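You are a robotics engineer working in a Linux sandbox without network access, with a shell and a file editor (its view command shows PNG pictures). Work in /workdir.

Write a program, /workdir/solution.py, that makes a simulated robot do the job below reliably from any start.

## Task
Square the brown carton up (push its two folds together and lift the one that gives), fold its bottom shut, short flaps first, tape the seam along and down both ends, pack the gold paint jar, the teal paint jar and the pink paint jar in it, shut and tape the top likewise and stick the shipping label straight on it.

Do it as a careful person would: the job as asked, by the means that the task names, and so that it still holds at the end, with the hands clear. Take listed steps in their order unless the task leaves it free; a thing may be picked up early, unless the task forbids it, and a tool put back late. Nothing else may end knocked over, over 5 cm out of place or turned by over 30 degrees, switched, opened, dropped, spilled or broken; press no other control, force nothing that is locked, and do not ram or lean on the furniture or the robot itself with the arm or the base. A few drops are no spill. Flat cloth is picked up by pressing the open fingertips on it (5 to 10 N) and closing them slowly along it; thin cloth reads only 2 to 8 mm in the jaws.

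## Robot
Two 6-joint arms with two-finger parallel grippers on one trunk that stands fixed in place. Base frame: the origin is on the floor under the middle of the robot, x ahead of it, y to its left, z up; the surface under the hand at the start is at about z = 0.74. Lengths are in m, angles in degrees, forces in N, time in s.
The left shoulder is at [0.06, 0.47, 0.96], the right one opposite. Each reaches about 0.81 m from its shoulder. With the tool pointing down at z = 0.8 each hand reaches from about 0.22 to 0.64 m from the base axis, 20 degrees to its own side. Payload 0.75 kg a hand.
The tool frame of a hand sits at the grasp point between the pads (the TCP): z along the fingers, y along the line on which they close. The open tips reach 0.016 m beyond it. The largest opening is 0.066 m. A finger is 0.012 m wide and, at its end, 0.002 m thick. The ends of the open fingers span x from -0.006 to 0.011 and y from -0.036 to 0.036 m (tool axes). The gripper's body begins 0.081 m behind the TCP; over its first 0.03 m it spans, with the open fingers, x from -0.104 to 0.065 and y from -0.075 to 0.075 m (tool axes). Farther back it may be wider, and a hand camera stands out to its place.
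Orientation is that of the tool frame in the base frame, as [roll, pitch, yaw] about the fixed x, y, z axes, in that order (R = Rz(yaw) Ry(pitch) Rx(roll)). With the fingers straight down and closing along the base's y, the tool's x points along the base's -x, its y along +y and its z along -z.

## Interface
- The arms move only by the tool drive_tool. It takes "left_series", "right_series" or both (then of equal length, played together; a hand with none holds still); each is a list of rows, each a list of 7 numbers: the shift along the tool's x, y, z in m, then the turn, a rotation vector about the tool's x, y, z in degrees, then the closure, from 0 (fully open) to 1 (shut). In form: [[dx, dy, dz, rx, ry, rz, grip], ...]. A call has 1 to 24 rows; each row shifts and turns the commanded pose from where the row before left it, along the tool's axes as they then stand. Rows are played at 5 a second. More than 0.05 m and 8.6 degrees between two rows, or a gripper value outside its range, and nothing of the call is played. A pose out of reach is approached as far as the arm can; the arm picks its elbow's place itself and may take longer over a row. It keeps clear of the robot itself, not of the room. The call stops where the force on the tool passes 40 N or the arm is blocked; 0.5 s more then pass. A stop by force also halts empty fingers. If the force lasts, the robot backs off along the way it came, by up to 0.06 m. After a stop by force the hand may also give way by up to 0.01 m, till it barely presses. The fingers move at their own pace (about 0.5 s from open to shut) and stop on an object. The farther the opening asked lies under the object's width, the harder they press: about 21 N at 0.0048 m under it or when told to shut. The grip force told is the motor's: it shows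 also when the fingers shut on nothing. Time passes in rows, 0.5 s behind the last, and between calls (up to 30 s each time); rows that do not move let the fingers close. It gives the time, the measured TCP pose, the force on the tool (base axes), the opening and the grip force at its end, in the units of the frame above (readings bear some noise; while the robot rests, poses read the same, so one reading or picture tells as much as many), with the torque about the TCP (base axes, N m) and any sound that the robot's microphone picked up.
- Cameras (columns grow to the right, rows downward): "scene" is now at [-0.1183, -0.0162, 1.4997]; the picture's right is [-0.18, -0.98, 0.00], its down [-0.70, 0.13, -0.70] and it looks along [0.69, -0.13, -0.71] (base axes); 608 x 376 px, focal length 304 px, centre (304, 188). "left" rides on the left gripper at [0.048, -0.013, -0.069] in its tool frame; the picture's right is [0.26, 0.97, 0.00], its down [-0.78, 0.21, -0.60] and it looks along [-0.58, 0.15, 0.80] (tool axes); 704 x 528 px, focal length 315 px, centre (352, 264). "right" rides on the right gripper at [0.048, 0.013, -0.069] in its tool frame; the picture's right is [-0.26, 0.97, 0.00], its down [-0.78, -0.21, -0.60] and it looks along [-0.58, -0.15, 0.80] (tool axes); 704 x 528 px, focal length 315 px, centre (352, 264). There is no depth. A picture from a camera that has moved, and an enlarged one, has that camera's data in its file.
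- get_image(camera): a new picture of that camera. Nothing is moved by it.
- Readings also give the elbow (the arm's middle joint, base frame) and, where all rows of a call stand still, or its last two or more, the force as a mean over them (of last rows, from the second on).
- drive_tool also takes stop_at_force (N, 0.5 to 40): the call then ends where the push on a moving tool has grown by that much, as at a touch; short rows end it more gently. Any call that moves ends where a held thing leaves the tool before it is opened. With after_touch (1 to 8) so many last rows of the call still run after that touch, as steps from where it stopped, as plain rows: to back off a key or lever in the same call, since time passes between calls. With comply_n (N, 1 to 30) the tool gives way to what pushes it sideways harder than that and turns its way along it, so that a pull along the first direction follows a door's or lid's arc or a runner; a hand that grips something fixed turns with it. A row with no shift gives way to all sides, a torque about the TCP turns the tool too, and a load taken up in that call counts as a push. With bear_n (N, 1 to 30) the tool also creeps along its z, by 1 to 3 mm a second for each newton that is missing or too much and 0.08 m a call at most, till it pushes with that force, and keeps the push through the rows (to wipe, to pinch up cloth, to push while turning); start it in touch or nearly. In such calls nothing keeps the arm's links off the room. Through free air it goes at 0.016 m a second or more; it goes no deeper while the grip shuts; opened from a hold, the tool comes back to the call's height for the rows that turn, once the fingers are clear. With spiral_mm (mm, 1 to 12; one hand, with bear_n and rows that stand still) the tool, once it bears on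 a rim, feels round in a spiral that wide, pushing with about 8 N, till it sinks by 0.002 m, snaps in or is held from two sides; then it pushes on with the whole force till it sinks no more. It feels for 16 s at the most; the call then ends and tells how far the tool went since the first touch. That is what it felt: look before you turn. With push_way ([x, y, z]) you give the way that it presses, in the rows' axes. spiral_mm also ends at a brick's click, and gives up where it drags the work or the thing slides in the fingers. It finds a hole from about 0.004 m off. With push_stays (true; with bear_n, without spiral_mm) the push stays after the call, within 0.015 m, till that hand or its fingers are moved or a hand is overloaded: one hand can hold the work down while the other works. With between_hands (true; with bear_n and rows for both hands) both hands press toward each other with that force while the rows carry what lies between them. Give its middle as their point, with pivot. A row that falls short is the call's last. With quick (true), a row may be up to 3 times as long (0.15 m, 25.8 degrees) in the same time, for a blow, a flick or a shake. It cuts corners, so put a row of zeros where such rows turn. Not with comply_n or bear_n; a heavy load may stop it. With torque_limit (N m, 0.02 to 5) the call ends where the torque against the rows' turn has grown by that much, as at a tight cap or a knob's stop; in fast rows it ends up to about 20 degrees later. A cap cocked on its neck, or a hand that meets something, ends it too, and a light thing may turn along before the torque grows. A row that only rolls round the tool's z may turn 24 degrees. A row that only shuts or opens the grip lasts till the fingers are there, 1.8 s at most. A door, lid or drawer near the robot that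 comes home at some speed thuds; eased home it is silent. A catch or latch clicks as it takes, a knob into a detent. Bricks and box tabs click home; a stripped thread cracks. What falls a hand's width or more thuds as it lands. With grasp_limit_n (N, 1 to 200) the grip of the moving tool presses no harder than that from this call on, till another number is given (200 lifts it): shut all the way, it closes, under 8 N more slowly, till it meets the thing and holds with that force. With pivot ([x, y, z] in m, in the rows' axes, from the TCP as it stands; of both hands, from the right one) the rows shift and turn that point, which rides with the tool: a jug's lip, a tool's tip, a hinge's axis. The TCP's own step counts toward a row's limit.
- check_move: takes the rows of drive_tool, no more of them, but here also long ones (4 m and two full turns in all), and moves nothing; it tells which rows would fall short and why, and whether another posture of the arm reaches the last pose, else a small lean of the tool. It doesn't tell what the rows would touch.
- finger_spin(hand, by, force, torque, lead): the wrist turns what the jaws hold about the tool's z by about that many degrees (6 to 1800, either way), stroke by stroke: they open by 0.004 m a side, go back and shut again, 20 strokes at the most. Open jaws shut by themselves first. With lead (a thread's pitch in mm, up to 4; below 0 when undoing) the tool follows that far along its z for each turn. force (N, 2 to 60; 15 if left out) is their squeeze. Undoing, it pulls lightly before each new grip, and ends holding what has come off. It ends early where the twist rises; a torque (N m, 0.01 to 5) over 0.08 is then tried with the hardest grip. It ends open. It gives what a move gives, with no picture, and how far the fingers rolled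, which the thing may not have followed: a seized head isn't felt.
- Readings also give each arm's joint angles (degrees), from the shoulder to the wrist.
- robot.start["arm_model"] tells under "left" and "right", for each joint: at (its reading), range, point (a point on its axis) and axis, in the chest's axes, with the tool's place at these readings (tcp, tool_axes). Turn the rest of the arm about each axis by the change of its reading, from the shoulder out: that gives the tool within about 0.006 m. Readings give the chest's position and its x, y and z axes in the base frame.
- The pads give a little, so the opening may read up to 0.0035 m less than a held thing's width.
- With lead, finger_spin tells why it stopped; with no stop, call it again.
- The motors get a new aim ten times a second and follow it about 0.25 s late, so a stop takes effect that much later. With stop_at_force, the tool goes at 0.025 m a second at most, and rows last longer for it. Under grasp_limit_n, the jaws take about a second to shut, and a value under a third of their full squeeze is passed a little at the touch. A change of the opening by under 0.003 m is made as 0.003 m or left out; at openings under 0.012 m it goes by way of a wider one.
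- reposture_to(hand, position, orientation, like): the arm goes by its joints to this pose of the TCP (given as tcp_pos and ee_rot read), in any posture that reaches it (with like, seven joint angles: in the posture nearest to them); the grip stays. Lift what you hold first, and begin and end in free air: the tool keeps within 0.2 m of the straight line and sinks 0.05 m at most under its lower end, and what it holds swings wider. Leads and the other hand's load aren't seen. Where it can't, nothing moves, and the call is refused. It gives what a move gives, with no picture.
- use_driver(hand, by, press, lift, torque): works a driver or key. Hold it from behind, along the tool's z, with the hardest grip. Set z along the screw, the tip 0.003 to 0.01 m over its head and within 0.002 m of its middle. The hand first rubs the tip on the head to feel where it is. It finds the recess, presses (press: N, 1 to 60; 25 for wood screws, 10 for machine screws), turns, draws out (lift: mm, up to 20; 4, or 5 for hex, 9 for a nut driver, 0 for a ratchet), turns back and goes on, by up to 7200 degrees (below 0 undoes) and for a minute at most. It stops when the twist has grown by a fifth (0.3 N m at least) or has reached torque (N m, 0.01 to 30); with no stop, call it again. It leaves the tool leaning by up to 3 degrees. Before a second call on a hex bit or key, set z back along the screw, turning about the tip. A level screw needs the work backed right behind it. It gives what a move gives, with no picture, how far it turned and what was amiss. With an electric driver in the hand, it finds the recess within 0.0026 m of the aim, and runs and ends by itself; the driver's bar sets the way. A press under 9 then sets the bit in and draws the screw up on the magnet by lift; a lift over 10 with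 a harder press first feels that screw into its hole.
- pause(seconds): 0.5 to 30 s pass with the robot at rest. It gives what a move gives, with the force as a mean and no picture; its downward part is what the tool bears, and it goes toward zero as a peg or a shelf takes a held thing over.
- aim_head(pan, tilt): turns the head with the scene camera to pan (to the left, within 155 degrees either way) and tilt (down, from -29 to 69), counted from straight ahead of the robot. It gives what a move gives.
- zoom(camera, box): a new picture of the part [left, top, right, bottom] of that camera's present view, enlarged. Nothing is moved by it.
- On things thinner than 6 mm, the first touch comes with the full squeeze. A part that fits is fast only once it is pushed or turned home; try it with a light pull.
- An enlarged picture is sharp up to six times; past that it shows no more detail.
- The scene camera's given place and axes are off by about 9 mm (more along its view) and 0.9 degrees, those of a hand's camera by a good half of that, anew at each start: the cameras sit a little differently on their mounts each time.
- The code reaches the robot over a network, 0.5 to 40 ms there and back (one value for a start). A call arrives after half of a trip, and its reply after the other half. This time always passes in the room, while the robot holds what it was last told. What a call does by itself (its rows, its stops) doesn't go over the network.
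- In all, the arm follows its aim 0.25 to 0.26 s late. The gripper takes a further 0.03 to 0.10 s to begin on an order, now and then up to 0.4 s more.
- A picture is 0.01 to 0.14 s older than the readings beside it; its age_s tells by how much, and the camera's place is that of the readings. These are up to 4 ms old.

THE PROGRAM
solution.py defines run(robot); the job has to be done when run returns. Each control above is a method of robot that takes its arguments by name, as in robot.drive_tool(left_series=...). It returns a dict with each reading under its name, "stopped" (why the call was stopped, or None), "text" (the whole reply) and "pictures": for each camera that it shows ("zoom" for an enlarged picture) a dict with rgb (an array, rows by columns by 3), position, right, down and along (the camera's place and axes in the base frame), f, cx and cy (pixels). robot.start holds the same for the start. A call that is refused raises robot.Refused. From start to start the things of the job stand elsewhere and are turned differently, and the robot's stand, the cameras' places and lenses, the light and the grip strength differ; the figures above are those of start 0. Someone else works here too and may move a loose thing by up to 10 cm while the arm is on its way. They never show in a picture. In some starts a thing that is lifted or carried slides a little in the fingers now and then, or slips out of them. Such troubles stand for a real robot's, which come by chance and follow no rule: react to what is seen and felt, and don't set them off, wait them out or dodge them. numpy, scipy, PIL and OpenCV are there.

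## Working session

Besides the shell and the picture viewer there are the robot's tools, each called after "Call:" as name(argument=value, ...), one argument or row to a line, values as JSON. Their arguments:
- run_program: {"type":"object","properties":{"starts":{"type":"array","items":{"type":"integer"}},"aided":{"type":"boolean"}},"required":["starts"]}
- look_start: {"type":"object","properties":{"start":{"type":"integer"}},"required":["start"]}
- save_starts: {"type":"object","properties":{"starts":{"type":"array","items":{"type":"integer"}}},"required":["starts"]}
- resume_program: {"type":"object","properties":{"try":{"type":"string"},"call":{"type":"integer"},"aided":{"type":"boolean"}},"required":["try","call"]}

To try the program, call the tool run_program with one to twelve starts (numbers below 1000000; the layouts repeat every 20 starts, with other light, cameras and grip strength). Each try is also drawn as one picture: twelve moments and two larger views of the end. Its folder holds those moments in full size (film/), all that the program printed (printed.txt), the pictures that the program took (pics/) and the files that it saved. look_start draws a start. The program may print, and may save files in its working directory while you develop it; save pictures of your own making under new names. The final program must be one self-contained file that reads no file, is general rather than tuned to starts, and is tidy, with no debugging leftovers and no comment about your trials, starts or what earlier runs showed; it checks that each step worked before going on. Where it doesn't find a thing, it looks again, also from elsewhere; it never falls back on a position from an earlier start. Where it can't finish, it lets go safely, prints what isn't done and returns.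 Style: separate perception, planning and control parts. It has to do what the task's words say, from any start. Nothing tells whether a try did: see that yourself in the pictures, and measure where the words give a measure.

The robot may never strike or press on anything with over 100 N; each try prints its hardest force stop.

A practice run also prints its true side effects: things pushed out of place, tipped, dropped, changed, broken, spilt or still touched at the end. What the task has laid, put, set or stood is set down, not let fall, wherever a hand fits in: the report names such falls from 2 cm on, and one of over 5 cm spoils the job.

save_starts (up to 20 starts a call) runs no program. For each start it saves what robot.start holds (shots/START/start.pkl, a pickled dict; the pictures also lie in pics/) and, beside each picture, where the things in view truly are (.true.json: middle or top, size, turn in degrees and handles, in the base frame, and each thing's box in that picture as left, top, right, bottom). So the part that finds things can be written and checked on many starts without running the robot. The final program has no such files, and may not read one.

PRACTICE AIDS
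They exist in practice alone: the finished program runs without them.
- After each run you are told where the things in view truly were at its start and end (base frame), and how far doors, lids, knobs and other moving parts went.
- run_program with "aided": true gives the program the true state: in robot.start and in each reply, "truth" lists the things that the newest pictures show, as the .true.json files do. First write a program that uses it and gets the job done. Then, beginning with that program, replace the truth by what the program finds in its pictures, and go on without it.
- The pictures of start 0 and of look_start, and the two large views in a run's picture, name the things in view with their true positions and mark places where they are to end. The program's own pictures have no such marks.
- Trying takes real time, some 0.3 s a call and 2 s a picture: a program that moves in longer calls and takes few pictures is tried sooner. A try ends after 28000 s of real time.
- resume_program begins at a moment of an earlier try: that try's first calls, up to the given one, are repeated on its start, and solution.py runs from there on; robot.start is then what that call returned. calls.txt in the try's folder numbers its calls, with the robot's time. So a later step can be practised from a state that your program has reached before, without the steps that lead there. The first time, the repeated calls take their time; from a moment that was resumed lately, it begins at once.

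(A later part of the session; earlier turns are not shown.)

```bash
cd /workdir && cat src/a_geom.py src/b_things.py
```

```text
import re
from dataclasses import dataclass, replace
from functools import cached_property, lru_cache

import cv2
import numpy as np
from scipy import ndimage, optimize
from scipy.spatial.transform import Rotation

# =====================================================================================================
# Geometry
# =====================================================================================================

UP = np.array([0.0, 0.0, 1.0])


def vec(*parts):
    return np.array(parts, float)


def sin(degrees):
    return np.sin(np.radians(degrees))


def cos(degrees):
    return np.cos(np.radians(degrees))


def atan(y, x):
    return np.degrees(np.arctan2(y, x))


def norm(v):
    return float(np.linalg.norm(v))


def unit(v):
    return np.asarray(v, float) / norm(v)


def wrap(degrees, period=360):
    return (degrees + period / 2) % period - period / 2


def turn(rotation_vector):
    """Rotation matrix of a rotation vector in degrees."""
    return cv2.Rodrigues(np.radians(np.asarray(rotation_vector, float)))[0]


def turn_of(matrix):
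    return np.degrees(Rotation.from_matrix(matrix).as_rotvec())


def rx(degrees):
    return turn((degrees, 0, 0))


def ry(degrees):
    return turn((0, degrees, 0))


def rz(degrees):
    return turn((0, 0, degrees))


def axes(z, y=None, x=None):
    """Axes with the given z, and with y or x as near to the given one as that allows."""
    z = unit(z)
    if y is None:
        y = np.cross(z, x)
    x = unit(np.cross(y, z))
    return np.column_stack([x, np.cross(z, x), z])


class Pose:
    """A place and axes; also a frame in which points and other poses are given."""

    def __init__(self, p, R=np.eye(3)):
        self.p, self.R = np.array(p, float), np.array(R, float)

    def __matmul__(self, other):
        if isinstance(other, Pose):
            return Pose(self @ other.p, self.R @ other.R)
        return self.p + np.asarray(other, float) @ self.R.T

    def inverse(self):
        return Pose(-self.R.T @ self.p, self.R.T)

    def shifted(self, *shift):
        return Pose(self.p + np.ravel(shift), self.R)

    def toward(self, other, share):
        return Pose(self.p + share * (other.p - self.p), self.R @ turn(share * turn_of(self.R.T @ other.R)))

    @property
    def yaw(self):
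        return atan(self.R[1, 0], self.R[0, 0])


# ----- the arms ---------------------------------------------------------------------------------------

HANDS = ("left", "right")
SIDE = {"left": 1, "right": -1}
UPPER_ARM, FOREARM, HAND, ELBOW_OFFSET = 0.3059, 0.3, 0.1997, 11.31
JOINT_RANGE = np.array([[-175, 175], [-104, 70], [2, 178], [-175, 175], [-105, 126], [-175, 175]], float)


def shoulder(hand):
    return vec(0.06, 0.47 * SIDE[hand], 0.96)


def tool_at(hand, joints):
    """Forward kinematics."""
    swing, lift, elbow, twist, bend, roll = joints
    s = -SIDE[hand]
    forearm = rz(s * swing) @ ry(lift + elbow - 90)
    wrist = shoulder(hand) + rz(s * swing) @ ry(lift + ELBOW_OFFSET) @ UP * UPPER_ARM + forearm[:, 0] * FOREARM
    R = forearm @ rx(s * twist) @ ry(bend) @ rx(s * roll) @ ry(90)
    return Pose(wrist + R[:, 2] * HAND, R)


def joints_for(hand, pose):
    """Inverse kinematics with the elbow up and the wrist bent forward, for a pose within reach."""
    s = -SIDE[hand]
    wrist = pose.p - pose.R[:, 2] * HAND - shoulder(hand)
    swing, out, reach = atan(wrist[1], wrist[0]), norm(wrist[:2]), norm(wrist)
    inner = np.degrees(np.arccos((UPPER_ARM ** 2 + reach ** 2 - FOREARM ** 2) / (2 * UPPER_ARM * reach)))
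    lean = atan(out, wrist[2]) - inner
    pitch = atan(UPPER_ARM * cos(lean) - wrist[2], out - UPPER_ARM * sin(lean))
    M = (rz(swing) @ ry(pitch)).T @ pose.R @ ry(-90)
    bend = np.degrees(np.arccos(np.clip(M[0, 0], -1, 1)))
    lift = lean - ELBOW_OFFSET
    return vec(s * swing, lift, pitch + 90 - lift, s * atan(M[1, 0], -M[2, 0]), bend, s * atan(M[0, 1], M[0, 2]))


def within_reach(hand, pose):
    """The pose itself, or the nearest one with the same axes that the arm reaches."""
    wrist = pose @ (0, 0, -HAND) - shoulder(hand)
    return pose.shifted(unit(wrist) * np.clip(norm(wrist), 0.06, UPPER_ARM + FOREARM - 0.006) - wrist)


def flip_wrist(joints):
    """The other posture of the wrist for the same pose."""
    return wrap(joints * vec(1, 1, 1, 1, -1, 1) + vec(0, 0, 0, 180, 0, 180))


def joints_near(hand, pose, like):
    joints = joints_for(hand, within_reach(hand, pose))
    return min((joints, flip_wrist(joints)), key=lambda option: norm(option - like))


def between(poses, step=0.02, swing=5.0):
    """The poses with more of them in between."""
    path = [poses[0]]
    for first, second in zip(poses, poses[1:]):
        way = first.inverse() @ second
        count = int(np.ceil(max(norm(way.p) / step, norm(turn_of(way.R)) / swing, 1e-9)))
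        path += [first.toward(second, (k + 1) / count) for k in range(count)]
    return path


def wrist_travel(hand, first, second):
    """Degrees that the forearm would twist between two poses at its fastest pace; it whirls near a straight wrist."""
    twists = [joints_for(hand, within_reach(hand, first.toward(second, k / 4)))[3] for k in range(5)]
    return 4 * np.abs(wrap(np.diff(twists), 180)).max()


def postures(hand, poses):
    """The joints along the poses, for each of the wrist's two postures; the arm keeps the one that it begins in."""
    joints = np.array([joints_for(hand, within_reach(hand, pose)) for pose in poses])
    return [np.unwrap(each, period=360, axis=0) for each in (joints, flip_wrist(joints))]


def joint_spare(joints):
    """Degrees to the nearest joint limit."""
    return float(np.minimum(joints - JOINT_RANGE[:, 0], JOINT_RANGE[:, 1] - joints).min())


def least_bend(joints):
    """Degrees by which the wrist stays bent on its way through the joints; near straight, the forearm whirls."""
    bends = joints[:, 4] * np.exp(1j * np.radians(joints[:, 3]))
    return float(np.abs(np.interp(np.linspace(0, len(bends) - 1, 12 * len(bends)), range(len(bends)), bends)).min())
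# ----- the things -------------------------------------------------------------------------------------
# A shape is a list of convex parts, each an array of its corners.

TABLE = 0.74
PLATE_FRONT, PLATE_REAR, PLATE_SIDE, PLATE_TOP = 0.18, -0.24, 0.605, 0.83
JARS = ("gold", "teal", "pink")
JAR_RADIUS, JAR_HEIGHT = 0.024, 0.064
LENGTH, WIDTH, DEPTH, FLAP, CARD = 0.22, 0.15, 0.096, 0.075, 0.0035
LABEL_LENGTH, LABEL_WIDTH, FEEDER_TOP = 0.114, 0.076, 0.815


def block(xs, ys, zs):
    return np.array([(x, y, z) for x in xs for y in ys for z in zs], float)


def cylinder(x, y, radius, zs):
    return np.array([(x + radius * cos(a), y + radius * sin(a), z) for a in range(0, 360, 15) for z in zs])


def placed(pose, shape):
    return [pose @ part for part in shape]


def on_table(x, y, yaw=0.0, height=0.0):
    return Pose((x, y, TABLE + height), rz(yaw))


JAR = [cylinder(0, 0, 0.0238, (0.003, 0.043)), cylinder(0, 0, 0.0225, (0.05, JAR_HEIGHT))]
LABEL = [block((-LABEL_LENGTH / 2, LABEL_LENGTH / 2), (-LABEL_WIDTH / 2, LABEL_WIDTH / 2), (0,))]
FEEDER = [block((-0.034, 0.086), (-0.06, 0.06), (TABLE - FEEDER_TOP, 0))]
LEAFLET = [np.array([(x, y, z) for x, z in ((0, 0), (0.134, 0.265)) for y in (-0.21, 0.21)])]
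LEAFLET_BULK = [block((0.134 * k / 10, 0.19), (-0.21, 0.21), (0, 0.265 * (k + 0.5) / 10)) for k in range(10)]
PLATE = [block((PLATE_REAR, PLATE_FRONT), (-PLATE_SIDE, PLATE_SIDE), (PLATE_TOP - 0.03, PLATE_TOP))]

# The tape gun's frame: from the middle of the roller, x toward the nose, z up as the gun lies on the table.
GUN_AXIS_HEIGHT = 0.029
GUN_ROLL = [cylinder(-0.108, 0.06, 0.054, (-0.023, 0.025))]
GUN_RED = [cylinder(-0.108, 0.06, 0.037, (0.026,)), block((-0.291, -0.166), (0.0235, 0.0435), (-0.017, 0.017))]
GUN = GUN_ROLL + GUN_RED + [cylinder(0, 0, 0.012, (-0.026, 0.026))]

# How far the short and the long flaps of one end are folded in.
FLAPS_OPEN, SHORTS_IN, FLAPS_SHUT = (0, 0), (93, 0), (93, 90)
STANDING, LYING, UPSIDE_DOWN = 0, -90, -180
FLAT_SKEW = 88.0


def wall_frame(kind, side, skew):
    """The middle of a wall's inner face, y outward. Side 1 is the left short wall and the far long one."""
    if kind == "short":
        return Pose((-side * LENGTH / 2, 0, 0), rz(90 * side - skew))
    return Pose(side * WIDTH / 2 * vec(sin(skew), cos(skew), 0), rz(90 - 90 * side))


HINGE_HEIGHT = {"short": DEPTH / 2 - 0.004, "long": DEPTH / 2}


@lru_cache(maxsize=64)
def carton_panels(skew, flaps, other_flaps):
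    panels = []
    for index, (kind, span) in enumerate((("short", WIDTH), ("long", LENGTH))):
        flap = block((0.0025 - span / 2, span / 2 - 0.0025), (0, CARD), (0, FLAP))
        parts = [block((-span / 2, span / 2), (0, CARD), (-DEPTH / 2, DEPTH / 2))]
        parts += [(Pose((0, 0, HINGE_HEIGHT[kind]), rx(angles[index])) @ flap) * (1, 1, end)
                  for end, angles in ((1, flaps), (-1, other_flaps))]
        panels += [wall_frame(kind, side, skew) @ part for side in (1, -1) for part in parts]
    return np.array(panels)


@dataclass(frozen=True)
class Carton:
    """The carton, resting on the table.

    Its frame lies in its middle, with x along the seam toward the right hand and z toward the end that is worked on.
    That end is up while it stands and toward the robot while it lies. Skew is how far it is from square.
    """

    x: float
    y: float
    heading: float = 0.0
    roll: float = STANDING
    skew: float = 0.0
    flaps: tuple = FLAPS_OPEN
    other_flaps: tuple = FLAPS_OPEN

    def but(self, **changes):
        return replace(self, **changes)

    def at(self, place):
        return self.but(x=place[0], y=place[1], heading=place[2])

    def toward(self, other, share):
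        return self.but(**{name: getattr(self, name) + share * (getattr(other, name) - getattr(self, name))
                           for name in ("x", "y", "heading", "roll", "skew")})

    @property
    def is_tube(self):
        """Whether the end that is not worked on is still open."""
        return self.other_flaps == FLAPS_OPEN

    @property
    def may_shear(self):
        """It does unless it lies flat or an end is shut."""
        return self.skew != FLAT_SKEW and FLAPS_SHUT not in (self.flaps, self.other_flaps)

    @property
    def place(self):
        return vec(self.x, self.y, self.heading)

    @property
    def p(self):
        return self.pose.p

    @cached_property
    def pose(self):
        R = rz(self.heading) @ ry(self.roll) @ rz(-90)
        return Pose((self.x, self.y, TABLE - (carton_panels(self.skew, self.flaps, self.other_flaps) @ R[2]).min()), R)

    @property
    def shape(self):
        return self.pose @ carton_panels(self.skew, self.flaps, self.other_flaps)

    @property
    def rim(self):
        return self.pose @ Pose((0, 0, DEPTH / 2))

    def hinge(self, kind, hand):
        """On the crease of the flap that this hand works: y outward, z along the open flap."""
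        return self.pose @ wall_frame(kind, SIDE[hand], self.skew) @ Pose((0, CARD / 2, HINGE_HEIGHT[kind]))

    @property
    def floor(self):
        """While it lies: on the table under the middle of its lower wall, x away from the robot."""
        return on_table(self.x, self.y, self.heading) @ Pose((0, WIDTH / 2 * sin(self.skew), 0))

    def skewed(self, skew):
        """While it lies: with another skew and the lower wall left in its place."""
        x, y, _ = self.floor @ (0, -WIDTH / 2 * sin(skew), 0)
        return self.but(x=x, y=y, skew=skew)
```

```bash
cd /workdir && cat src/c_percept.py
```

```text
# =====================================================================================================
# Perception
# =====================================================================================================

# hue, its tolerance, and the ranges of saturation and of brightness; the table is grey with brightness 1
COLOURS = {
    "card": (31, 13, (0.22, 0.61), (0.15, 9)),
    "tape": (30, 6.5, (0.6, 9), (0.25, 9)),
    "brown": (31, 13, (0.22, 9), (0.15, 9)),
    "gold": (43, 6.5, (0.5, 9), (0.5, 9)),
    "teal": (177, 20, (0.4, 9), (0.3, 9)),
    "pink": (331, 16, (0.42, 9), (0.4, 9)),
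    "red": (3, 13, (0.42, 9), (0.3, 9)),
    "vivid": (0, 999, (0.33, 9), (0.25, 9)),
    "white": (0, 999, (-9, 0.15), (1.25, 9)),
    "grey": (0, 999, (-9, 0.13), (0.68, 1.3)),
    "dark": (0, 999, (-9, 0.28), (-9, 0.6)),
}


def ramp(excess, width):
    return np.clip(0.5 + excess / width, 0, 1)


class View:
    """A picture with the camera that took it."""

    def __init__(self, picture, mount=Pose((0, 0, 0)), grey=128.0):
        self.picture = picture
        self.pose = Pose(picture["position"], np.column_stack([picture[k] for k in ("right", "down", "along")])) @ mount
        self.focal, self.centre = picture["f"], vec(picture["cx"], picture["cy"]) - 0.5
        self.size = vec(*picture["rgb"].shape[1::-1])
        self.grey, self.hsv = grey, None

    def pixels(self, points):
        seen = (np.asarray(points) - self.pose.p) @ self.pose.R
        return self.centre + self.focal * seen[..., :2] / np.maximum(seen[..., 2:], 1e-3)

    def on_level(self, pixels, z):
        """Where the rays through the pixels meet a level."""
        flat = (np.asarray(pixels, float) - self.centre) / self.focal
        rays = np.concatenate([flat, np.ones_like(flat[..., :1])], -1) @ self.pose.R.T
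        return self.pose.p + rays * (z - self.pose.p[2]) / rays[..., 2:]

    def scale(self, point):
        """Pixels to a metre at a point."""
        return self.focal / ((np.asarray(point) - self.pose.p) @ self.pose.R[:, 2])

    def colour(self, name):
        """From 0 to 1 for each pixel."""
        if self.hsv is None:
            balanced = cv2.GaussianBlur(np.float32(self.picture["rgb"] / self.grey), (0, 0), 0.7)
            self.hsv = cv2.split(cv2.cvtColor(balanced, cv2.COLOR_RGB2HSV))
        hue, tolerance, *ranges = COLOURS[name]
        match = ramp(tolerance - np.abs(wrap(self.hsv[0] - hue)), 4)
        for channel, (low, high) in zip(self.hsv[1:], ranges):
            match = match * ramp(np.minimum(channel - low, high - channel), 0.1)
        return np.float32(match)

    def mask(self, shape):
        mask = np.zeros(self.picture["rgb"].shape[:2], np.uint8)
        for part in shape:
            corners = np.int32(np.clip(self.pixels(part), -9000, 9000) * 16)
            cv2.fillConvexPoly(mask, cv2.convexHull(corners), 1, cv2.LINE_8, 4)
        return mask

    def at(self, image, points, outside=0.0):
        """The values of an image of this view at points of the room."""
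        return sample(image, self.pixels(points), outside)

    def evidence(self, name):
        """1 where a thing of that colour is, -1 where it is not, 0 where an arm may hide it."""
        return (2 * self.colour(name) - 1) * (1 - self.colour("dark"))


def sample(image, pixels, outside=0.0):
    return ndimage.map_coordinates(image, [pixels[..., 1], pixels[..., 0]], order=1, cval=outside)


def covered(view, evidence, shape):
    mask = view.mask(shape)
    return cv2.mean(evidence, mask)[0] * cv2.countNonZero(mask)


def climb(score, guess, steps, halvings=5):
    """Pattern search for the numbers with the highest score."""
    best, steps = vec(*guess), vec(*steps)
    top = score(best)
    ways = list(np.eye(len(best)))
    ways += [a + sign * b for k, a in enumerate(ways) for b in ways[:k] for sign in (1, -1)]
    for _ in range(halvings + 1):
        for _ in range(12):
            before = top
            for way in ways:
                for sign in (1, -1):
                    while (tried := score(best + sign * way * steps)) > top:
                        best, top = best + sign * way * steps, tried
            if top == before:
                break
        steps = steps / 2
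    return best, top


def filled(view, name, shape):
    """The share of a shape's unhidden part that has the colour."""
    mask = view.mask(shape)
    return cv2.mean(view.colour(name), mask)[0] / max(1e-3, cv2.mean(1 - view.colour("dark") * (1 - view.colour(name)), mask)[0])


# ----- the scene camera's mount and colours -----------------------------------------------------------

def plate_edges():
    """Points on the rear and side edges of the robot's own base plate, and the ways out from them."""
    rear = [((PLATE_REAR, y, PLATE_TOP), (-1, 0, 0)) for y in np.linspace(-0.585, 0.585, 70)]
    sides = [((x, s * PLATE_SIDE, PLATE_TOP), (0, s, 0)) for x in np.linspace(-0.23, -0.08, 25) for s in (1, -1)]
    return (np.array(column, float) for column in zip(*rear, *sides))


def edges_seen(view, reach):
    """The plate's edge points that show as a step from dark to bright, with their pixels and normals."""
    points, ways = plate_edges()
    pixels = view.pixels(points)
    along = view.pixels(points + 0.001 * np.cross(UP, ways)) - pixels
    along /= np.linalg.norm(along, axis=1, keepdims=True) + 1e-9
    normal = along[:, ::-1] * (-1, 1)
    offsets = np.arange(-reach, reach + 0.1, 0.25)
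    across = pixels[:, None] + offsets[:, None] * normal[:, None]
    bright = np.float32(view.picture["rgb"].max(2))
    profile = np.mean([sample(bright, across + k * along[:, None], np.nan) for k in (-1, 0, 1)], 0)
    slope = ndimage.gaussian_filter1d(profile, 3, axis=1, order=1, mode="nearest")
    found = []
    for k in np.flatnonzero(np.isfinite(profile).all(1)):
        peak = slope[k].argmax()
        if 8 <= peak < len(offsets) - 8 and profile[k, peak + 8] > 1.4 * profile[k, peak - 8]:
            before, top, after = slope[k, peak - 1:peak + 2]
            offset = offsets[peak] + 0.125 * (before - after) / (before - 2 * top + after - 1e-9)
            found.append((*points[k], *(pixels[k] + offset * normal[k]), *normal[k]))
    return np.reshape(found, (-1, 7))


def mount_from(pictures):
    """How the scene camera truly sits on its mount, from pictures of the base plate."""
    usual = vec(0.006, 0.006, 0.009, 0.6, 0.6, 0.6)
    numbers = np.zeros(6)

    def mount(x):
        return Pose(x[:3], turn(x[3:]))

    for reach in (16, 7, 4):
        seen = [edges_seen(View(picture, mount(numbers)), reach * picture["f"] / 250) for picture in pictures]

        def misses(x):
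            gaps = [np.sum((View(picture, mount(x)).pixels(rows[:, :3]) - rows[:, 3:5]) * rows[:, 5:], 1)
                    for picture, rows in zip(pictures, seen)]
            return np.concatenate([*gaps, 0.25 * x / usual])

        numbers = optimize.least_squares(misses, numbers, loss="cauchy", f_scale=reach / 10, x_scale=usual).x
    return mount(numbers)


def table_grey(view):
    """The colour of the bare table in this camera."""
    points = block(np.linspace(0.32, 0.6, 15), np.linspace(-0.3, 0.7, 40), (TABLE,))
    colours = np.stack([view.at(np.float32(channel), points) for channel in cv2.split(view.picture["rgb"])], -1)
    return np.median(colours[(colours.min(1) > 0.75 * colours.max(1)) & (colours.max(1) > 0.8 * np.median(colours))], 0)


# ----- the things -------------------------------------------------------------------------------------

def blobs(view, mask, z, least):
    """The middles, on a level, of the patches of at least that area (m2) over the table; the largest first."""
    _, _, stats, middles = cv2.connectedComponentsWithStats(np.uint8(mask > 0.5))
    found = [(area / view.scale(point) ** 2, point)
             for area, point in zip(stats[1:, cv2.CC_STAT_AREA], view.on_level(middles[1:], z))]
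    return [point for area, point in sorted(found, key=lambda blob: -blob[0])
            if area > least and 0.17 < point[0] < 0.8 and abs(point[1]) < 0.9]


def find_jar(view, colour, foot=TABLE):
    """The foot of the upright jar of that colour, or None. Its label is left out, and its colour must end with it."""
    match, evidence = view.colour(colour), view.evidence(colour)
    top, around = [cylinder(0, 0, 0.023, (0.044, JAR_HEIGHT))], [cylinder(0, 0, 0.035, (-0.004, 0.072))]

    def quality(x):
        jar = Pose((*x, foot))
        inside, ring = view.mask(placed(jar, top)), view.mask(placed(jar, around)) & ~view.mask(placed(jar, JAR))
        return cv2.mean(evidence, inside)[0] - 1.5 * cv2.mean(match, ring)[0]

    fits = [climb(quality, point[:2], (0.008, 0.008), 4) for point in blobs(view, match, foot + 0.05, 0.0005)[:4]]
    place, best = max(fits, key=lambda result: result[1], default=(None, 0))
    return Pose((*place, foot)) if best > 0.45 else None


def fit_on_table(view, layers, starts, height=0.0, steps=(0.016, 0.016, 8)):
    """The place and yaw at which the shapes of the layers, each with its evidence, fit best."""
    def score(x):
        return sum(covered(view, evidence, placed(on_table(*x, height), shape)) for evidence, shape in layers)

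    rough = max((climb(score, start, steps, 1) for start in starts), key=lambda result: result[1])[0]
    return on_table(*climb(score, rough, np.divide(steps, 4), 3)[0], height)


def find_gun(view):
    """The frame of the tape gun as it lies, or None."""
    rolls = blobs(view, view.colour("tape"), TABLE + 0.04, 0.002)
    starts = [(*(roll - rz(yaw) @ (-0.11, 0.058, 0))[:2], yaw) for roll in rolls[:3] for yaw in (-30, 10, 50)]
    if not starts:
        return None
    body = np.maximum(view.evidence("tape"), view.evidence("red"))
    gun = fit_on_table(view, [(view.evidence("red"), GUN_RED), (body, GUN_ROLL)], starts, GUN_AXIS_HEIGHT)
    return gun if filled(view, "red", placed(gun, GUN_RED)) > 0.7 else None


def fit_carton(view, evidence, guess, free_skew=False, reach=0.016):
    """The carton that covers the evidence best near a guess, and its score in m2."""
    def carton(x):
        return guess.but(x=x[0], y=x[1], heading=x[2], skew=x[3] if free_skew else guess.skew)

    count = 4 if free_skew else 3
    smooth = cv2.GaussianBlur(evidence, (0, 0), 0.0015 * view.scale(guess.pose.p))
    best, score = climb(lambda x: covered(view, smooth, carton(x).shape), (*guess.place, guess.skew)[:count],
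                        (reach, reach, 6, 6)[:count], 4)
    return carton(best), score / view.scale(guess.pose.p) ** 2


def find_carton(view, guess):
    """The carton, in about the state of the guess, near the guess or at any patch of card; or None."""
    evidence = view.evidence("brown")
    elsewhere = (guess.but(x=x, y=y) for x, y, _ in blobs(view, view.colour("card"), guess.p[2], 0.015)[:3])
    for start in (guess, *elsewhere):
        carton, _ = fit_carton(view, evidence, start, guess.may_shear)
        around = view.mask(carton.p + 1.2 * (carton.shape - carton.p)) - view.mask(carton.shape)
        if filled(view, "brown", carton.shape) > 0.85 and cv2.mean(view.colour("card"), around)[0] < 0.35:
            return carton
    return None


def bare_table(view, spot):
    return filled(view, "grey", [cylinder(spot[0], spot[1], 0.05, (TABLE,))])


def cloths(view):
    """The rough bulk of each brightly coloured thing on the table."""
    vivid = np.uint8(view.colour("vivid") * (1 - view.colour("brown")) > 0.5)
    shape = []
    for outline in cv2.findContours(vivid, cv2.RETR_EXTERNAL, cv2.CHAIN_APPROX_SIMPLE)[0]:
        points = view.on_level(cv2.convexHull(outline)[:, 0], TABLE + 0.02)
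        middle = points.mean(0)
        if cv2.contourArea(outline) > 0.007 * view.scale(middle) ** 2 and 0.2 < middle[0] < 0.8:
            shape.append(points + 0.03 * UP)
    return shape


def paper(view):
    """White paper, its print included."""
    size = 2 * int(0.006 * view.scale((0.5, 0, TABLE))) + 1
    closed = cv2.morphologyEx(np.uint8(view.colour("white") > 0.5), cv2.MORPH_CLOSE, np.ones((size, size)))
    return np.maximum(view.colour("white"), np.float32(cv2.erode(np.uint8(ndimage.binary_fill_holes(closed)), None)))


def find_label(view, z, yaws=(-25, 0, 25), near=None):
    """The frame of the label where it lies level, x along it, or None."""
    sheet = paper(view)
    best, found = 0.6, None
    for middle in blobs(view, sheet, z, 0.003)[:5]:
        if near is not None and norm(middle[:2] - near[:2]) > 0.12:
            continue
        label = fit_on_table(view, [(2 * sheet - 1, LABEL)], [(*middle[:2], yaw) for yaw in yaws], z - TABLE, (0.008, 0.008, 8))
        inside = view.mask(placed(label, LABEL))
        ring = view.mask(placed(label, [LABEL[0] * 1.3])) - inside
        quality = cv2.mean(sheet, inside)[0] - cv2.mean(sheet, ring)[0]
        if quality > best:
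            best, found = quality, label
    return found


def find_leaflet(view):
    """The middle of the foot of the leaflet that stands behind the work, x toward its back, or None."""
    sheet = paper(view)
    middles = blobs(view, sheet, TABLE + 0.13, 0.03)
    starts = [(middle[0] - 0.067, middle[1], 0) for middle in middles if abs(middle[1]) < 0.5]
    return fit_on_table(view, [(2 * sheet - 1, LEAFLET)], starts) if starts else None


def find_table_edge(view):
    """How far ahead the table begins."""
    xs = np.arange(0.2, 0.36, 0.004)
    top = np.maximum(view.colour("grey"), view.colour("white"))
    bare = np.array([np.quantile(view.at(top, block((x,), np.linspace(-0.45, 0.45, 60), (TABLE,))), 0.8) for x in xs])
    return xs[np.flatnonzero(np.r_[True, bare[1:] < 0.7])[-1]]


class Eyes:
    """Takes the pictures."""

    HEAD, NECK = vec(-0.207, 0, 1.49), 0.083
    SECTORS = ((0, 52), (-30, 52), (30, 52))

    def __init__(self, robot):
        self.robot, self.mount, self.grey, self.last = robot, Pose((0, 0, 0)), 128.0, None

    def picture(self, camera):
        return self.robot.get_image(camera=camera)["pictures"][camera]

    def wide(self, pan, tilt):
        self.robot.aim_head(pan=pan, tilt=tilt)
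        self.last = View(self.picture("scene"), self.mount, self.grey)
        return self.last

    def calibrate(self):
        self.mount = mount_from([self.wide(pan, 66).picture for pan in (-130, -70, 70, 130)])
        self.grey = table_grey(self.wide(*self.SECTORS[0]))
        return View(self.last.picture, self.mount, self.grey)

    def close_up(self, point, radius):
        """An enlarged view of what lies within the radius of the point."""
        way = point - self.HEAD
        out = norm(way[:2]) - self.NECK
        self.robot.aim_head(pan=float(atan(way[1], way[0])), tilt=float(min(69, atan(-way[2], out))))
        middle = self.last.size / 2
        half = middle * min(1, radius * self.last.focal / np.hypot(out, way[2]) / middle[1])
        box = [int(round(edge)) for edge in (*(middle - half), *(middle + half))]
        return View(self.robot.zoom(camera="scene", box=box)["pictures"]["zoom"], self.mount, self.grey)

    def from_hand(self, hand):
        picture = self.picture(hand)
        return View(picture, grey=table_grey(View(picture)))

    def find(self, finder, radius, near=None):
        """What the finder makes of a close look: near a point first, then wherever a wide look shows the thing."""
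        found = None if near is None else finder(self.close_up(near, radius))
        if found is not None and norm((found.p - near)[:2]) < radius / 3:
            return found
        for sector in self.SECTORS:
            found = found or finder(self.wide(*sector))
            if found is not None and (found := finder(self.close_up(found.p, radius))) is not None:
                return found
        return None
```

```bash
cd /workdir && cat src/d_plan.py
```

```text
# =====================================================================================================
# Planning
# =====================================================================================================

DOWN = axes(-UP, y=(0, 1, 0))
FINGERTIP = vec(0.002, 0, 0.016)


def aimed(azimuth, tilt):
    """Fingers down, and tilted to point toward the azimuth."""
    return rz(azimuth) @ ry(-tilt) @ DOWN


def tip_at(point, R):
    """The tool's pose that puts the middle of the fingertips at the point."""
    return Pose(np.asarray(point) - R @ FINGERTIP, R)


def bearing(hand, point):
    return atan(*(point - shoulder(hand))[1::-1])


def stretch(hand, pose):
    return norm(pose @ (0, 0, -HAND) - shoulder(hand))


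def eased(hand, pose, limit=0.58):
    """The pose, leant about the fingertips toward the shoulder as far as the arm's reach needs it."""
    tip = pose @ FINGERTIP
    axis = unit(np.cross(-pose.R[:, 2], shoulder(hand) - tip))
    leant = (tip_at(tip, turn(degrees * axis) @ pose.R) for degrees in range(0, 46, 3))
    return min(leant, key=lambda each: max(stretch(hand, each), limit))


# ----- where the hands go at the carton ---------------------------------------------------------------

FOLD_TILT = {"left": 36, "right": 33}
LEANING_SKEW, HELD_SKEW, HANGING_SKEW, OVERBENT_SKEW = 37.0, 15.0, 28.0, -60.0


def at_fold(floor, hand, y, z, tilt=None):
    """The shut fingers beside the lying carton, their thin edge along its fold."""
    tilt = FOLD_TILT[hand] if tilt is None else tilt
    return floor @ tip_at((0, y, z), axes((0, -SIDE[hand] * sin(tilt), -cos(tilt)), x=(-1, 0, 0)))


def fold_y(hand):
    return LENGTH / 2 if hand == "left" else -LENGTH / 2 - WIDTH


def beside_fold(floor, hand, gap, z, tilt=None):
    return at_fold(floor, hand, fold_y(hand) + SIDE[hand] * gap, z, tilt)


def on_arc(floor, angle, push=0.0, inward=0.0, z=0.007):
    """The right hand in the fold that rises."""
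    radius = WIDTH - inward
    return at_fold(floor, "right", -LENGTH / 2 - 0.002 - radius * cos(angle) + push, z + radius * sin(angle))


def raising(floor, angle, along, z=0.0):
    """The left hand in its fold, which it lifts along the wall's slope."""
    point = LENGTH / 2 + 0.0015 - along * cos(angle) + 0.002 * sin(angle), z + along * sin(angle)
    return at_fold(floor, "left", *point, tilt=np.interp(along, (0, 0.015, 0.035, 0.06), (36, 42, 50, 58)))


def pinch(carton, hand, out, back=0.0, tilt=None, slant=0.0, aside=0.0, deep=0.02):
    """The grip on the edge of a short flap that is bent out. The hand tilts outward and slants along the edge."""
    s, tilt = SIDE[hand], out if tilt is None else tilt
    edge = carton.hinge("short", hand) @ Pose((0, 0, 0), rx(-out)) @ Pose((s * aside, 0, FLAP), rx(out - tilt))
    z = vec(-s * sin(slant), 0, -cos(slant))
    return edge @ Pose((deep - back) * z, axes(z, y=(0, s, 0)))


def by_short_flap(carton, hand, out, back=0.0, tilt=None):
    """The grip by which the standing carton is carried."""
    return pinch(carton, hand, out, back, tilt, slant=0 if hand == "left" else -18)


def standing_up(lying, standing, slant):
    """The left hand's ways to the lying carton's near flap and round with it. Its grip takes out some skew."""
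    def grip(carton, out, back=0.0):
        return pinch(carton, "left", out, back, slant=slant, aside=0.058 - 0.011 / cos(slant), deep=0.03)

    cartons = turning(lying.but(skew=min(lying.skew, HELD_SKEW)), standing)
    return ([Pose(grip(lying, 0, back).p, grip(cartons[0], 0).R) for back in (0.06, 0.035, 0)],
            [grip(carton, 1.5 * k).shifted(0, 0, up) for k, (carton, up) in
             enumerate(zip(cartons, (0.01, 0.025, 0.03, 0.03, 0.03, 0.03, 0.022)))])


def turning(first, last, count=6):
    return [first.toward(last, k / count) for k in range(count + 1)]


PUSHING_GAP = 0.045


def astride(carton, hand, y, z, lean=0.0):
    """The open jaws astride a short wall and its flap; the hand's cameras stay above the long flaps."""
    return carton.hinge("short", hand) @ tip_at((-0.018, y, z), rx(-lean) @ axes((-sin(12), 0, -cos(12)), x=(1, 0, 0)))


def push_short(carton, hand, angle, up=0.0, lean=23.0):
    """The outer finger's pad on a short flap that is folded in by the angle. The pad keeps the walls from giving way."""
    pad = rx(angle) @ (0, CARD / 2, 0.05)
    return astride(carton, hand, pad[1] - PUSHING_GAP / 2 * cos(lean), pad[2] + PUSHING_GAP / 2 * sin(lean) + up, lean)


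def behind_flap(angle, radius, slack, up=0.0):
    """The point behind a flap that is folded in by the angle, in its hinge's frame."""
    off = CARD + slack * cos(min(angle, 90))
    return vec(0, -CARD / 2 - radius * sin(angle) + off * cos(angle), radius * cos(angle) + off * sin(angle) + up)


HOLD_AT = -0.045


def on_seam(carton, across, z):
    """The left hand over the seam, its jaws across it."""
    rim = carton.rim
    R = eased("left", tip_at(rim @ (HOLD_AT, 0, -0.013), aimed(rim.yaw - 22, 30)), 0.575).R
    return tip_at(rim @ (HOLD_AT, across, z), R)


def push_long(carton, hand, angle, radius=None, up=0.0):
    hinge = carton.hinge("long", hand)
    if hand == "left":
        radius = 0.052 if radius is None else radius
        slack = 0.002 + (FLAP - radius) * 0.4 * cos(min(angle * 1.6, 90)) / max(cos(angle), 0.3)
        point = behind_flap(angle, radius, slack, up)
        return tip_at(hinge @ (point + (HOLD_AT, 0, 0)), on_seam(carton, 0, 0).R)
    point = behind_flap(angle, 0.045 if radius is None else radius, 0.004, up)
    return hinge @ tip_at(point - (HOLD_AT + 0.016, 0, 0), rz(28) @ axes((0, -sin(41), -cos(41)), x=(1, 0, 0)))


def beside_seam(carton, along, across, z):
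    """The left hand on its flap, leaning out of the tape gun's way."""
    return carton.rim @ tip_at((along, across, z), rx(-45) @ aimed(0, 10))


def hug(carton, hand, slope, gap, lift=0.0):
    """The open fingertips on a short wall, for the quarter turn from upside down to lying; half way they slope so far down."""
    out, down = vec(-SIDE[hand], 0, 0), unit((0, -1, 1))
    R = axes(down * sin(slope) - out * cos(slope), x=down + out)
    return (carton.pose @ Pose(out * (LENGTH / 2 + CARD + gap) - R @ (-0.006, 0, 0.016), R)).shifted(0, 0, lift)


# ----- the jars ---------------------------------------------------------------------------------------

JAR_GRIP = 0.061
# Where each jar is let down and where it ends, along and across the seam, and the hand's azimuth and tilt.
BERTHS = (((0, 0.036), (-0.002, 0.053), 0, 15), ((0, -0.036), (-0.002, -0.053), 180, 15), ((0.024, 0), (0.006, 0), 180, 8))


def jar_grip(foot, azimuth, tilt, up=0.0):
    return Pose(foot + (JAR_GRIP + up) * UP, aimed(azimuth, tilt))


def tilt_for(hand, *feet):
    """The least tilt with which the hand reaches jars at these places."""
    return min(range(0, 46, 5), key=lambda tilt: max(
        0.575, *(stretch(hand, jar_grip(foot, bearing(hand, foot), tilt, up)) for foot in feet for up in (0, 0.09))))


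def in_berth(carton, berth, spot, up):
    floor = carton.pose @ (*spot, 0)
    return jar_grip(vec(*floor[:2], TABLE + CARD), carton.heading + berth[2], berth[3], up)


# ----- the tape gun -----------------------------------------------------------------------------------

def handle_grip(pitch, along=-0.197, across=0.0315, up=-0.006):
    """The tool in the gun's frame."""
    return Pose((along, across, up), axes((sin(pitch), 0, -cos(pitch)), y=(0, -1, 0)))


# The gun is taken at 35 degrees, and swings down in the jaws till it rests against the hand.
TAKING_GRIP, WORKING_GRIP = handle_grip(35), handle_grip(49, -0.205, 0.035, -0.008)


def gun_pickup(gun):
    """The ways down to the handle, up with the gun on its nose, and round till its roll faces the work."""
    grip = gun @ TAKING_GRIP.p
    yaw = max(gun.yaw, bearing("right", grip) + 16)

    def at(pitch, swing=0.0, up=0.0, lag=0.0):
        nose = rz(yaw + swing) @ ry(pitch) @ (vec(0.012, 0.0315, -GUN_AXIS_HEIGHT) - TAKING_GRIP.p)
        return Pose((*grip[:2], TABLE - nose[2] + up), rz(yaw + swing) @ ry(lag) @ TAKING_GRIP.R)

    return ([at(0, up=0.065), at(0)], [at(pitch, pitch / 2) for pitch in (10, 20, 30, 34)],
            [at(pitch, swing, up, pitch - 26) for pitch, swing, up in
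             ((50, 35, 0.05), (65, 70, 0.1), (65, 100, 0.14), (65, 130, 0.14))])


def roller_at(carton, along, z, lean, across=0.0):
    """The gun's frame with the roller over the seam; the handle leans toward the robot."""
    return carton.rim @ Pose((along, across, z), ry(-lean) @ np.column_stack([(0, 0, -1), (1, 0, 0), (0, -1, 0)]))


TAPE_ROUTE = ((0.17, 0.03, -10), (0.15, -0.025, -25), (0.11, -0.025, -25), (0.1, 0.035, 8), (0.1, 0.01, 8),
              (-0.095, 0.01, 8), (-0.138, 0.025, 50), (-0.135, -0.015, 68), (-0.12, -0.045, 66), (-0.16, 0.06, 15))


# ----- the label --------------------------------------------------------------------------------------

LABEL_PINCH = -0.04


def label_grip(label, tilt, along=0.0, up=0.0, back=0.0, azimuth=0.0):
    """The jaws above and below the label's near end."""
    R = rz(azimuth) @ ry(tilt) @ axes((1, 0, 0), y=UP)
    return label @ Pose(vec(LABEL_PINCH + along, 0, up) - R @ (FINGERTIP + (0, 0, back)), R)


def label_place(carton):
    """On the left half of the top, lying along the seam."""
    return carton.rim @ Pose((0, 0.031, 0.002))


def on_label(label, along, across, z):
    return label @ tip_at((along, across, z), rz(135) @ aimed(0, 25))


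# ----- room to move -----------------------------------------------------------------------------------

# Balls (x, y, z, radius) that fill a hand, in its tool frame, and the tape gun, in its own.
HAND_BALLS = np.array([(0, 0.057, -0.092, 0.02), (0, -0.057, -0.092, 0.02), (0, 0.025, -0.098, 0.028),
                       (0, -0.025, -0.098, 0.028), (-0.082, 0, -0.108, 0.03), (-0.045, 0, -0.11, 0.026),
                       (0.052, 0.013, -0.072, 0.014), (0.052, -0.013, -0.072, 0.014), (0, 0, -0.14, 0.035),
                       (0, 0, -0.2, 0.045), (0.002, 0, -0.045, 0.022), (0.002, 0, -0.015, 0.012), (0.002, 0, 0.01, 0.004)])
GUN_BALLS = np.array([(-0.108 + 0.028 * cos(a), 0.06 + 0.028 * sin(a), 0, 0.031) for a in range(0, 360, 60)]
                     + [(x, 0.033, 0, 0.019) for x in (-0.18, -0.23, -0.275)] + [(0, 0, z, 0.015) for z in (-0.015, 0.015)])


def balls_at(pose, balls):
    return np.column_stack([pose @ balls[:, :3], balls[:, 3]])


def arm_balls(hand, pose, joints):
    """The hand and the forearm."""
    wrist = pose @ (0, 0, -HAND)
    elbow = shoulder(hand) + rz(-SIDE[hand] * joints[0]) @ ry(joints[1] + ELBOW_OFFSET) @ UP * UPPER_ARM
    forearm = [(*(wrist + share * (elbow - wrist)), 0.035) for share in (0.25, 0.5)]
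    return np.vstack([balls_at(pose, HAND_BALLS), forearm])


def carton_balls(carton):
    corners = carton.shape[:, [0, 1, 4, 5]]
    points = np.concatenate([corners, (corners + corners[:, [2, 3, 0, 1]]) / 2]).reshape(-1, 3)
    return np.column_stack([points, np.zeros(len(points))])


def shortfall(have, comfortable):
    return np.maximum(0.0, 1 - have / comfortable) ** 2


class Room:
    """What stands about on the table, as columns, and how hard it makes a move."""

    CELL, CORNER, CELLS = 0.008, vec(0.0, -0.9, TABLE), (110, 230, 40)

    def __init__(self, shape, table_edge):
        self.table_edge = table_edge
        heights = np.zeros(self.CELLS[:2], np.float32)
        for part in sorted(PLATE + list(shape), key=lambda part: part[:, 2].max()):
            corners = np.int32((part[:, 1::-1] - self.CORNER[1::-1]) / self.CELL * 16)
            cv2.fillConvexPoly(heights, cv2.convexHull(corners), part[:, 2].max() - TABLE, cv2.LINE_8, 4)
        solid = np.arange(self.CELLS[2]) * self.CELL < heights[..., None]
        self.distance = (ndimage.distance_transform_edt(~solid) - ndimage.distance_transform_edt(solid)) * self.CELL

    def gap(self, balls):
        cells = ((balls[:, :3] - self.CORNER) / self.CELL).T
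        return (ndimage.map_coordinates(self.distance, cells, order=1, mode="nearest") - balls[:, 3]).min()

    def carton_strain(self, *cartons):
        """About 1 where the carton touches something or comes near to falling off the table."""
        return max(shortfall(self.gap(carton_balls(carton)), 0.025) + shortfall(carton.x - self.table_edge - 0.065, 0.025)
                   for carton in cartons)

    def strain(self, hand, poses, grip=None, comfortable=0.025):
        """About 1 where the arm, going through the poses, touches something or is at the end of its reach or a joint."""
        options = postures(hand, poses)
        balls = [arm_balls(hand, pose, joints) for pose, joints in zip(poses, options[0])]
        balls += [balls_at(pose @ grip.inverse(), GUN_BALLS) for pose in poses if grip is not None]
        return (shortfall(self.gap(np.vstack(balls)), comfortable)
                + shortfall(0.602 - max(stretch(hand, pose) for pose in poses), 0.025)
                + shortfall(max(map(joint_spare, options)), 12) + shortfall(least_bend(options[0]), 15))

    def both(self, way):
        return sum(self.strain(hand, way(hand)) for hand in HANDS)


def easiest(strain, usual, steps, *others):
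    """The numbers near the usual ones with the least strain; the search also sets out from the others."""
    def score(x):
        return -strain(x) - 0.004 * np.sum(((x - usual) / steps) ** 2)

    return max((climb(score, start, steps, 2) for start in (usual, *others)), key=lambda result: result[1])[0]


# ----- the ways to and from the work ------------------------------------------------------------------

CLEAR_HEIGHT = 1.03
PARKED = vec(-45, -20, 85)


def raised(hand, joints):
    """The joints that hold the hand as these do, but above everything on the table."""
    pose = tool_at(hand, joints)
    balls = balls_at(pose, HAND_BALLS)
    pose = pose.shifted(0, 0, max(0.0, CLEAR_HEIGHT - (balls[:, 2] - balls[:, 3]).min()))
    wrist = pose @ (0, 0, -HAND) - shoulder(hand)
    excess = norm(wrist[:2]) - np.sqrt(0.575 ** 2 - wrist[2] ** 2)
    pose = pose.shifted(-unit(wrist * (1, 1, 0)) * max(0.0, excess))
    return np.clip(joints_near(hand, pose, joints), JOINT_RANGE[:, 0] + 3, JOINT_RANGE[:, 1] - 3)


def way_out(hand, joints):
    """Up, and out to the side, where the arm hides nothing."""
    up = raised(hand, joints)
    return [up, np.r_[PARKED, up[3:]]]


def rows_between(hand, first, last, pace):
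    """How many rows it takes to turn the joints evenly from the first to the last."""
    poses = [tool_at(hand, first + k / 8 * (last - first)) for k in range(9)]
    steps = [before.inverse() @ after for before, after in zip(poses, poses[1:])]
    return int(max(np.abs(last - first).max() / 9, *(8 * max(norm(s.p) / 0.042, norm(turn_of(s.R)) / 7.5) for s in steps)) / pace) + 1


def posture_for(hand, path):
    """Joints for the first pose from which the path can be played, with the forearm twisted little if that will do."""
    return max(postures(hand, between(path)), key=lambda joints: min(joint_spare(joints), 20) - abs(joints[0, 3]) / 30)[0]


def way_in(hand, path):
    """From the side to the first pose of a path."""
    joints = posture_for(hand, path)
    return way_out(hand, joints)[::-1] + [joints]


# ----- the places at which the work is done -----------------------------------------------------------

def plan_parking(room, bare, foot):
    """The nearest spot out of the work's way for a jar; bare tells how much of a spot's ground is bare table."""
    spots = [vec(x, y, TABLE) for x in np.arange(room.table_edge + 0.06, 0.5, 0.02) for y in np.arange(0.3, 0.8, 0.02)]
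    free = [spot for spot in spots if room.gap(np.array([(*spot[:2], TABLE + 0.03, 0)])) > 0.075 and bare(spot) > 0.9]
    return min(free, key=lambda spot: norm(spot - foot) + abs(spot[0] - 0.36), default=None)


def reaching_strain(room, lying):
    return min(room.strain("left", standing_up(lying, lying, slant)[0]) for slant in (45, 57))


def opening_strain(room, flat, along):
    floor = flat.floor @ Pose((along, 0, 0))
    ways = {"left": [beside_fold(floor, "left", 0.018, 0), raising(floor, 80, 0.035), raising(floor, 115, 0.06)],
            "right": [beside_fold(floor, "right", 0.018, 0), on_arc(floor, 60), on_arc(floor, 115)]}
    return (room.carton_strain(flat, flat.skewed(-26.0)) + room.both(ways.get) + shortfall(0.045 - abs(along), 0.035)
            + reaching_strain(room, flat.skewed(LEANING_SKEW)))


def plan_opening(room, flat):
    """Where the flat carton is opened, which is where it lies if that will do, and how far along the folds."""
    along = easiest(lambda x: opening_strain(room, flat, x[0]), vec(0), vec(0.01))[0]
    if opening_strain(room, flat, along) < 0.15:
        return flat, along
    best = easiest(lambda x: opening_strain(room, flat.at(x), x[3]), vec(*flat.place, 0), vec(0.02, 0.04, 8, 0.01),
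                   vec(max(0.35, room.table_edge + 0.12), max(flat.y, -0.17), 0, 0))
    return flat.at(best), best[3]


def sliding_strain(room, flat, goal, tilts, along):
    floors = [carton.floor @ Pose((along, 0, 0)) for carton in (flat, goal)]
    return shortfall(0.1 - abs(along), 0.04) + sum(
        room.strain(hand, [beside_fold(floor, hand, 0.016, 0, tilt) for floor in floors]) for hand, tilt in zip(HANDS, tilts))


def plan_sliding(room, flat, goal):
    """The two hands' tilts, and their place along the folds."""
    *tilts, along = easiest(lambda x: sliding_strain(room, flat, goal, x[:2], x[2]), vec(22, 22, 0), vec(5, 5, 0.02))
    return dict(zip(HANDS, tilts)), along


def carrying_strain(room, carton):
    return room.both(lambda hand: [by_short_flap(carton, hand, 10, 0.045)])


def standing_strain(room, lying, standing, slant):
    return (room.carton_strain(*turning(lying, standing, 3))
            + room.strain("left", sum(standing_up(lying, standing, slant), [])) + carrying_strain(room, standing)
            + (0 if lying.is_tube else packing_strain(room, standing)))


def plan_standing(room, lying):
    """Where the lying carton is stood up, and the hand's slant for it."""
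    standing = lying.but(roll=STANDING, skew=HANGING_SKEW if lying.is_tube else lying.skew)
    usual = vec(0.36, -0.02, 25, 45) if lying.is_tube else vec(0.37, 0.03, 10, 45)
    best = easiest(lambda x: standing_strain(room, lying, standing.at(x), x[3]), usual, vec(0.015, 0.03, 6, 3))
    return standing.at(best), best[3]


def plan_overbending(room, carton, skew):
    """Where the carton is bent to that skew."""
    bent = carton.but(skew=skew)
    return bent.at(easiest(lambda x: room.carton_strain(bent.at(x)) + carrying_strain(room, bent.at(x)),
                           vec(0.37, -0.05, 25 + skew / 2), vec(0.015, 0.03, 6)))


def taping_strain(room, carton):
    shut = carton.but(flaps=FLAPS_SHUT)
    left = [on_seam(shut, 0, -0.013), push_long(carton, "left", -30, 0.07, 0.03), beside_seam(shut, 0, 0.05, 0)]
    right = [push_long(carton, "right", -30, 0.07, 0.03), push_long(carton, "right", 90)]
    return (room.carton_strain(carton) + room.strain("left", left) + room.strain("right", right)
            + room.strain("right", [roller_at(shut, *point) @ WORKING_GRIP for point in TAPE_ROUTE], WORKING_GRIP)
            + carrying_strain(room, carton)
            + room.both(lambda hand: [push_short(carton, hand, -15, 0.04), push_short(carton, hand, 115)])
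            + room.both(lambda hand: [astride(carton, hand, -0.015, z) for z in (0.055, -0.025)]))


def hug_strain(room, first, last, slopes):
    way = turning(first, last, 4)
    return room.carton_strain(*way) + sum(
        room.strain(hand, [hug(step, hand, slope, gap, lift) for step, gap, lift in
                           zip(way, (0.035, 0, 0, 0, 0.035), (0, 0.022, 0.022, 0.022, 0))])
        for hand, slope in zip(HANDS, slopes))


def lying_after(taped):
    """The carton with its taped end up, told from its open end."""
    return taped.but(roll=UPSIDE_DOWN, skew=-taped.skew, flaps=FLAPS_OPEN, other_flaps=FLAPS_SHUT)


def plan_taping(room, carton):
    """Where the standing carton is shut and taped."""
    def strain(x):
        tipping = room.both(lambda hand: [hug(lying_after(carton.at(x)), hand, 42, 0.035)])
        return taping_strain(room, carton.at(x)) + (tipping if carton.is_tube else 0)

    return carton.at(easiest(strain, vec(0.385, -0.11, 52), vec(0.015, 0.03, 5)))


def packing_strain(room, carton):
    return sum(room.strain("left", [in_berth(carton, berth, berth[0], 0.19), in_berth(carton, berth, berth[1], 0)])
               for berth in BERTHS)


def plan_jar_azimuth(room, carton, berth, foot):
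    """The hand's azimuth at the jar, from which it gets to the berth within its joints' range."""
    def strain(azimuth):
        way = [jar_grip(foot, azimuth, berth[3], up) for up in (0, 0.19)] + [in_berth(carton, berth, berth[0], 0.19)]
        return room.strain("left", between(way, 0.1, 30)) + 0.05 * (wrap(azimuth - carton.heading - berth[2]) / 180) ** 2

    return min(range(-180, 180, 15), key=strain)


def plan_hug(room, carton):
    """Where the upside-down carton is laid on its side, and the two hands' slopes for it."""
    lying = carton.but(roll=LYING)

    def strain(x):
        return hug_strain(room, carton, lying.at(x), x[3:]) + reaching_strain(room, lying.at(x))

    best = max((easiest(strain, vec(0.4, -0.03, 10, slope, 42), vec(0.015, 0.04, 8, 3, 3)) for slope in (32, 48)),
               key=lambda x: -strain(x))
    return lying.at(best), dict(zip(HANDS, best[3:]))


def label_route(label, tilt, azimuth):
    return [label_grip(label, tilt, back=0.04, azimuth=azimuth), label_grip(label, tilt, azimuth=azimuth),
            label_grip(label, tilt, -0.06, 0.04, azimuth=azimuth)]


def plan_label(room, label):
    """The hand's tilt and azimuth for taking the label, and the strain of it."""
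    def strain(x):
        return room.strain("left", label_route(label, *x), comfortable=0.015)

    best = easiest(strain, vec(15, 0), vec(3, 4))
    return best, strain(best)
```

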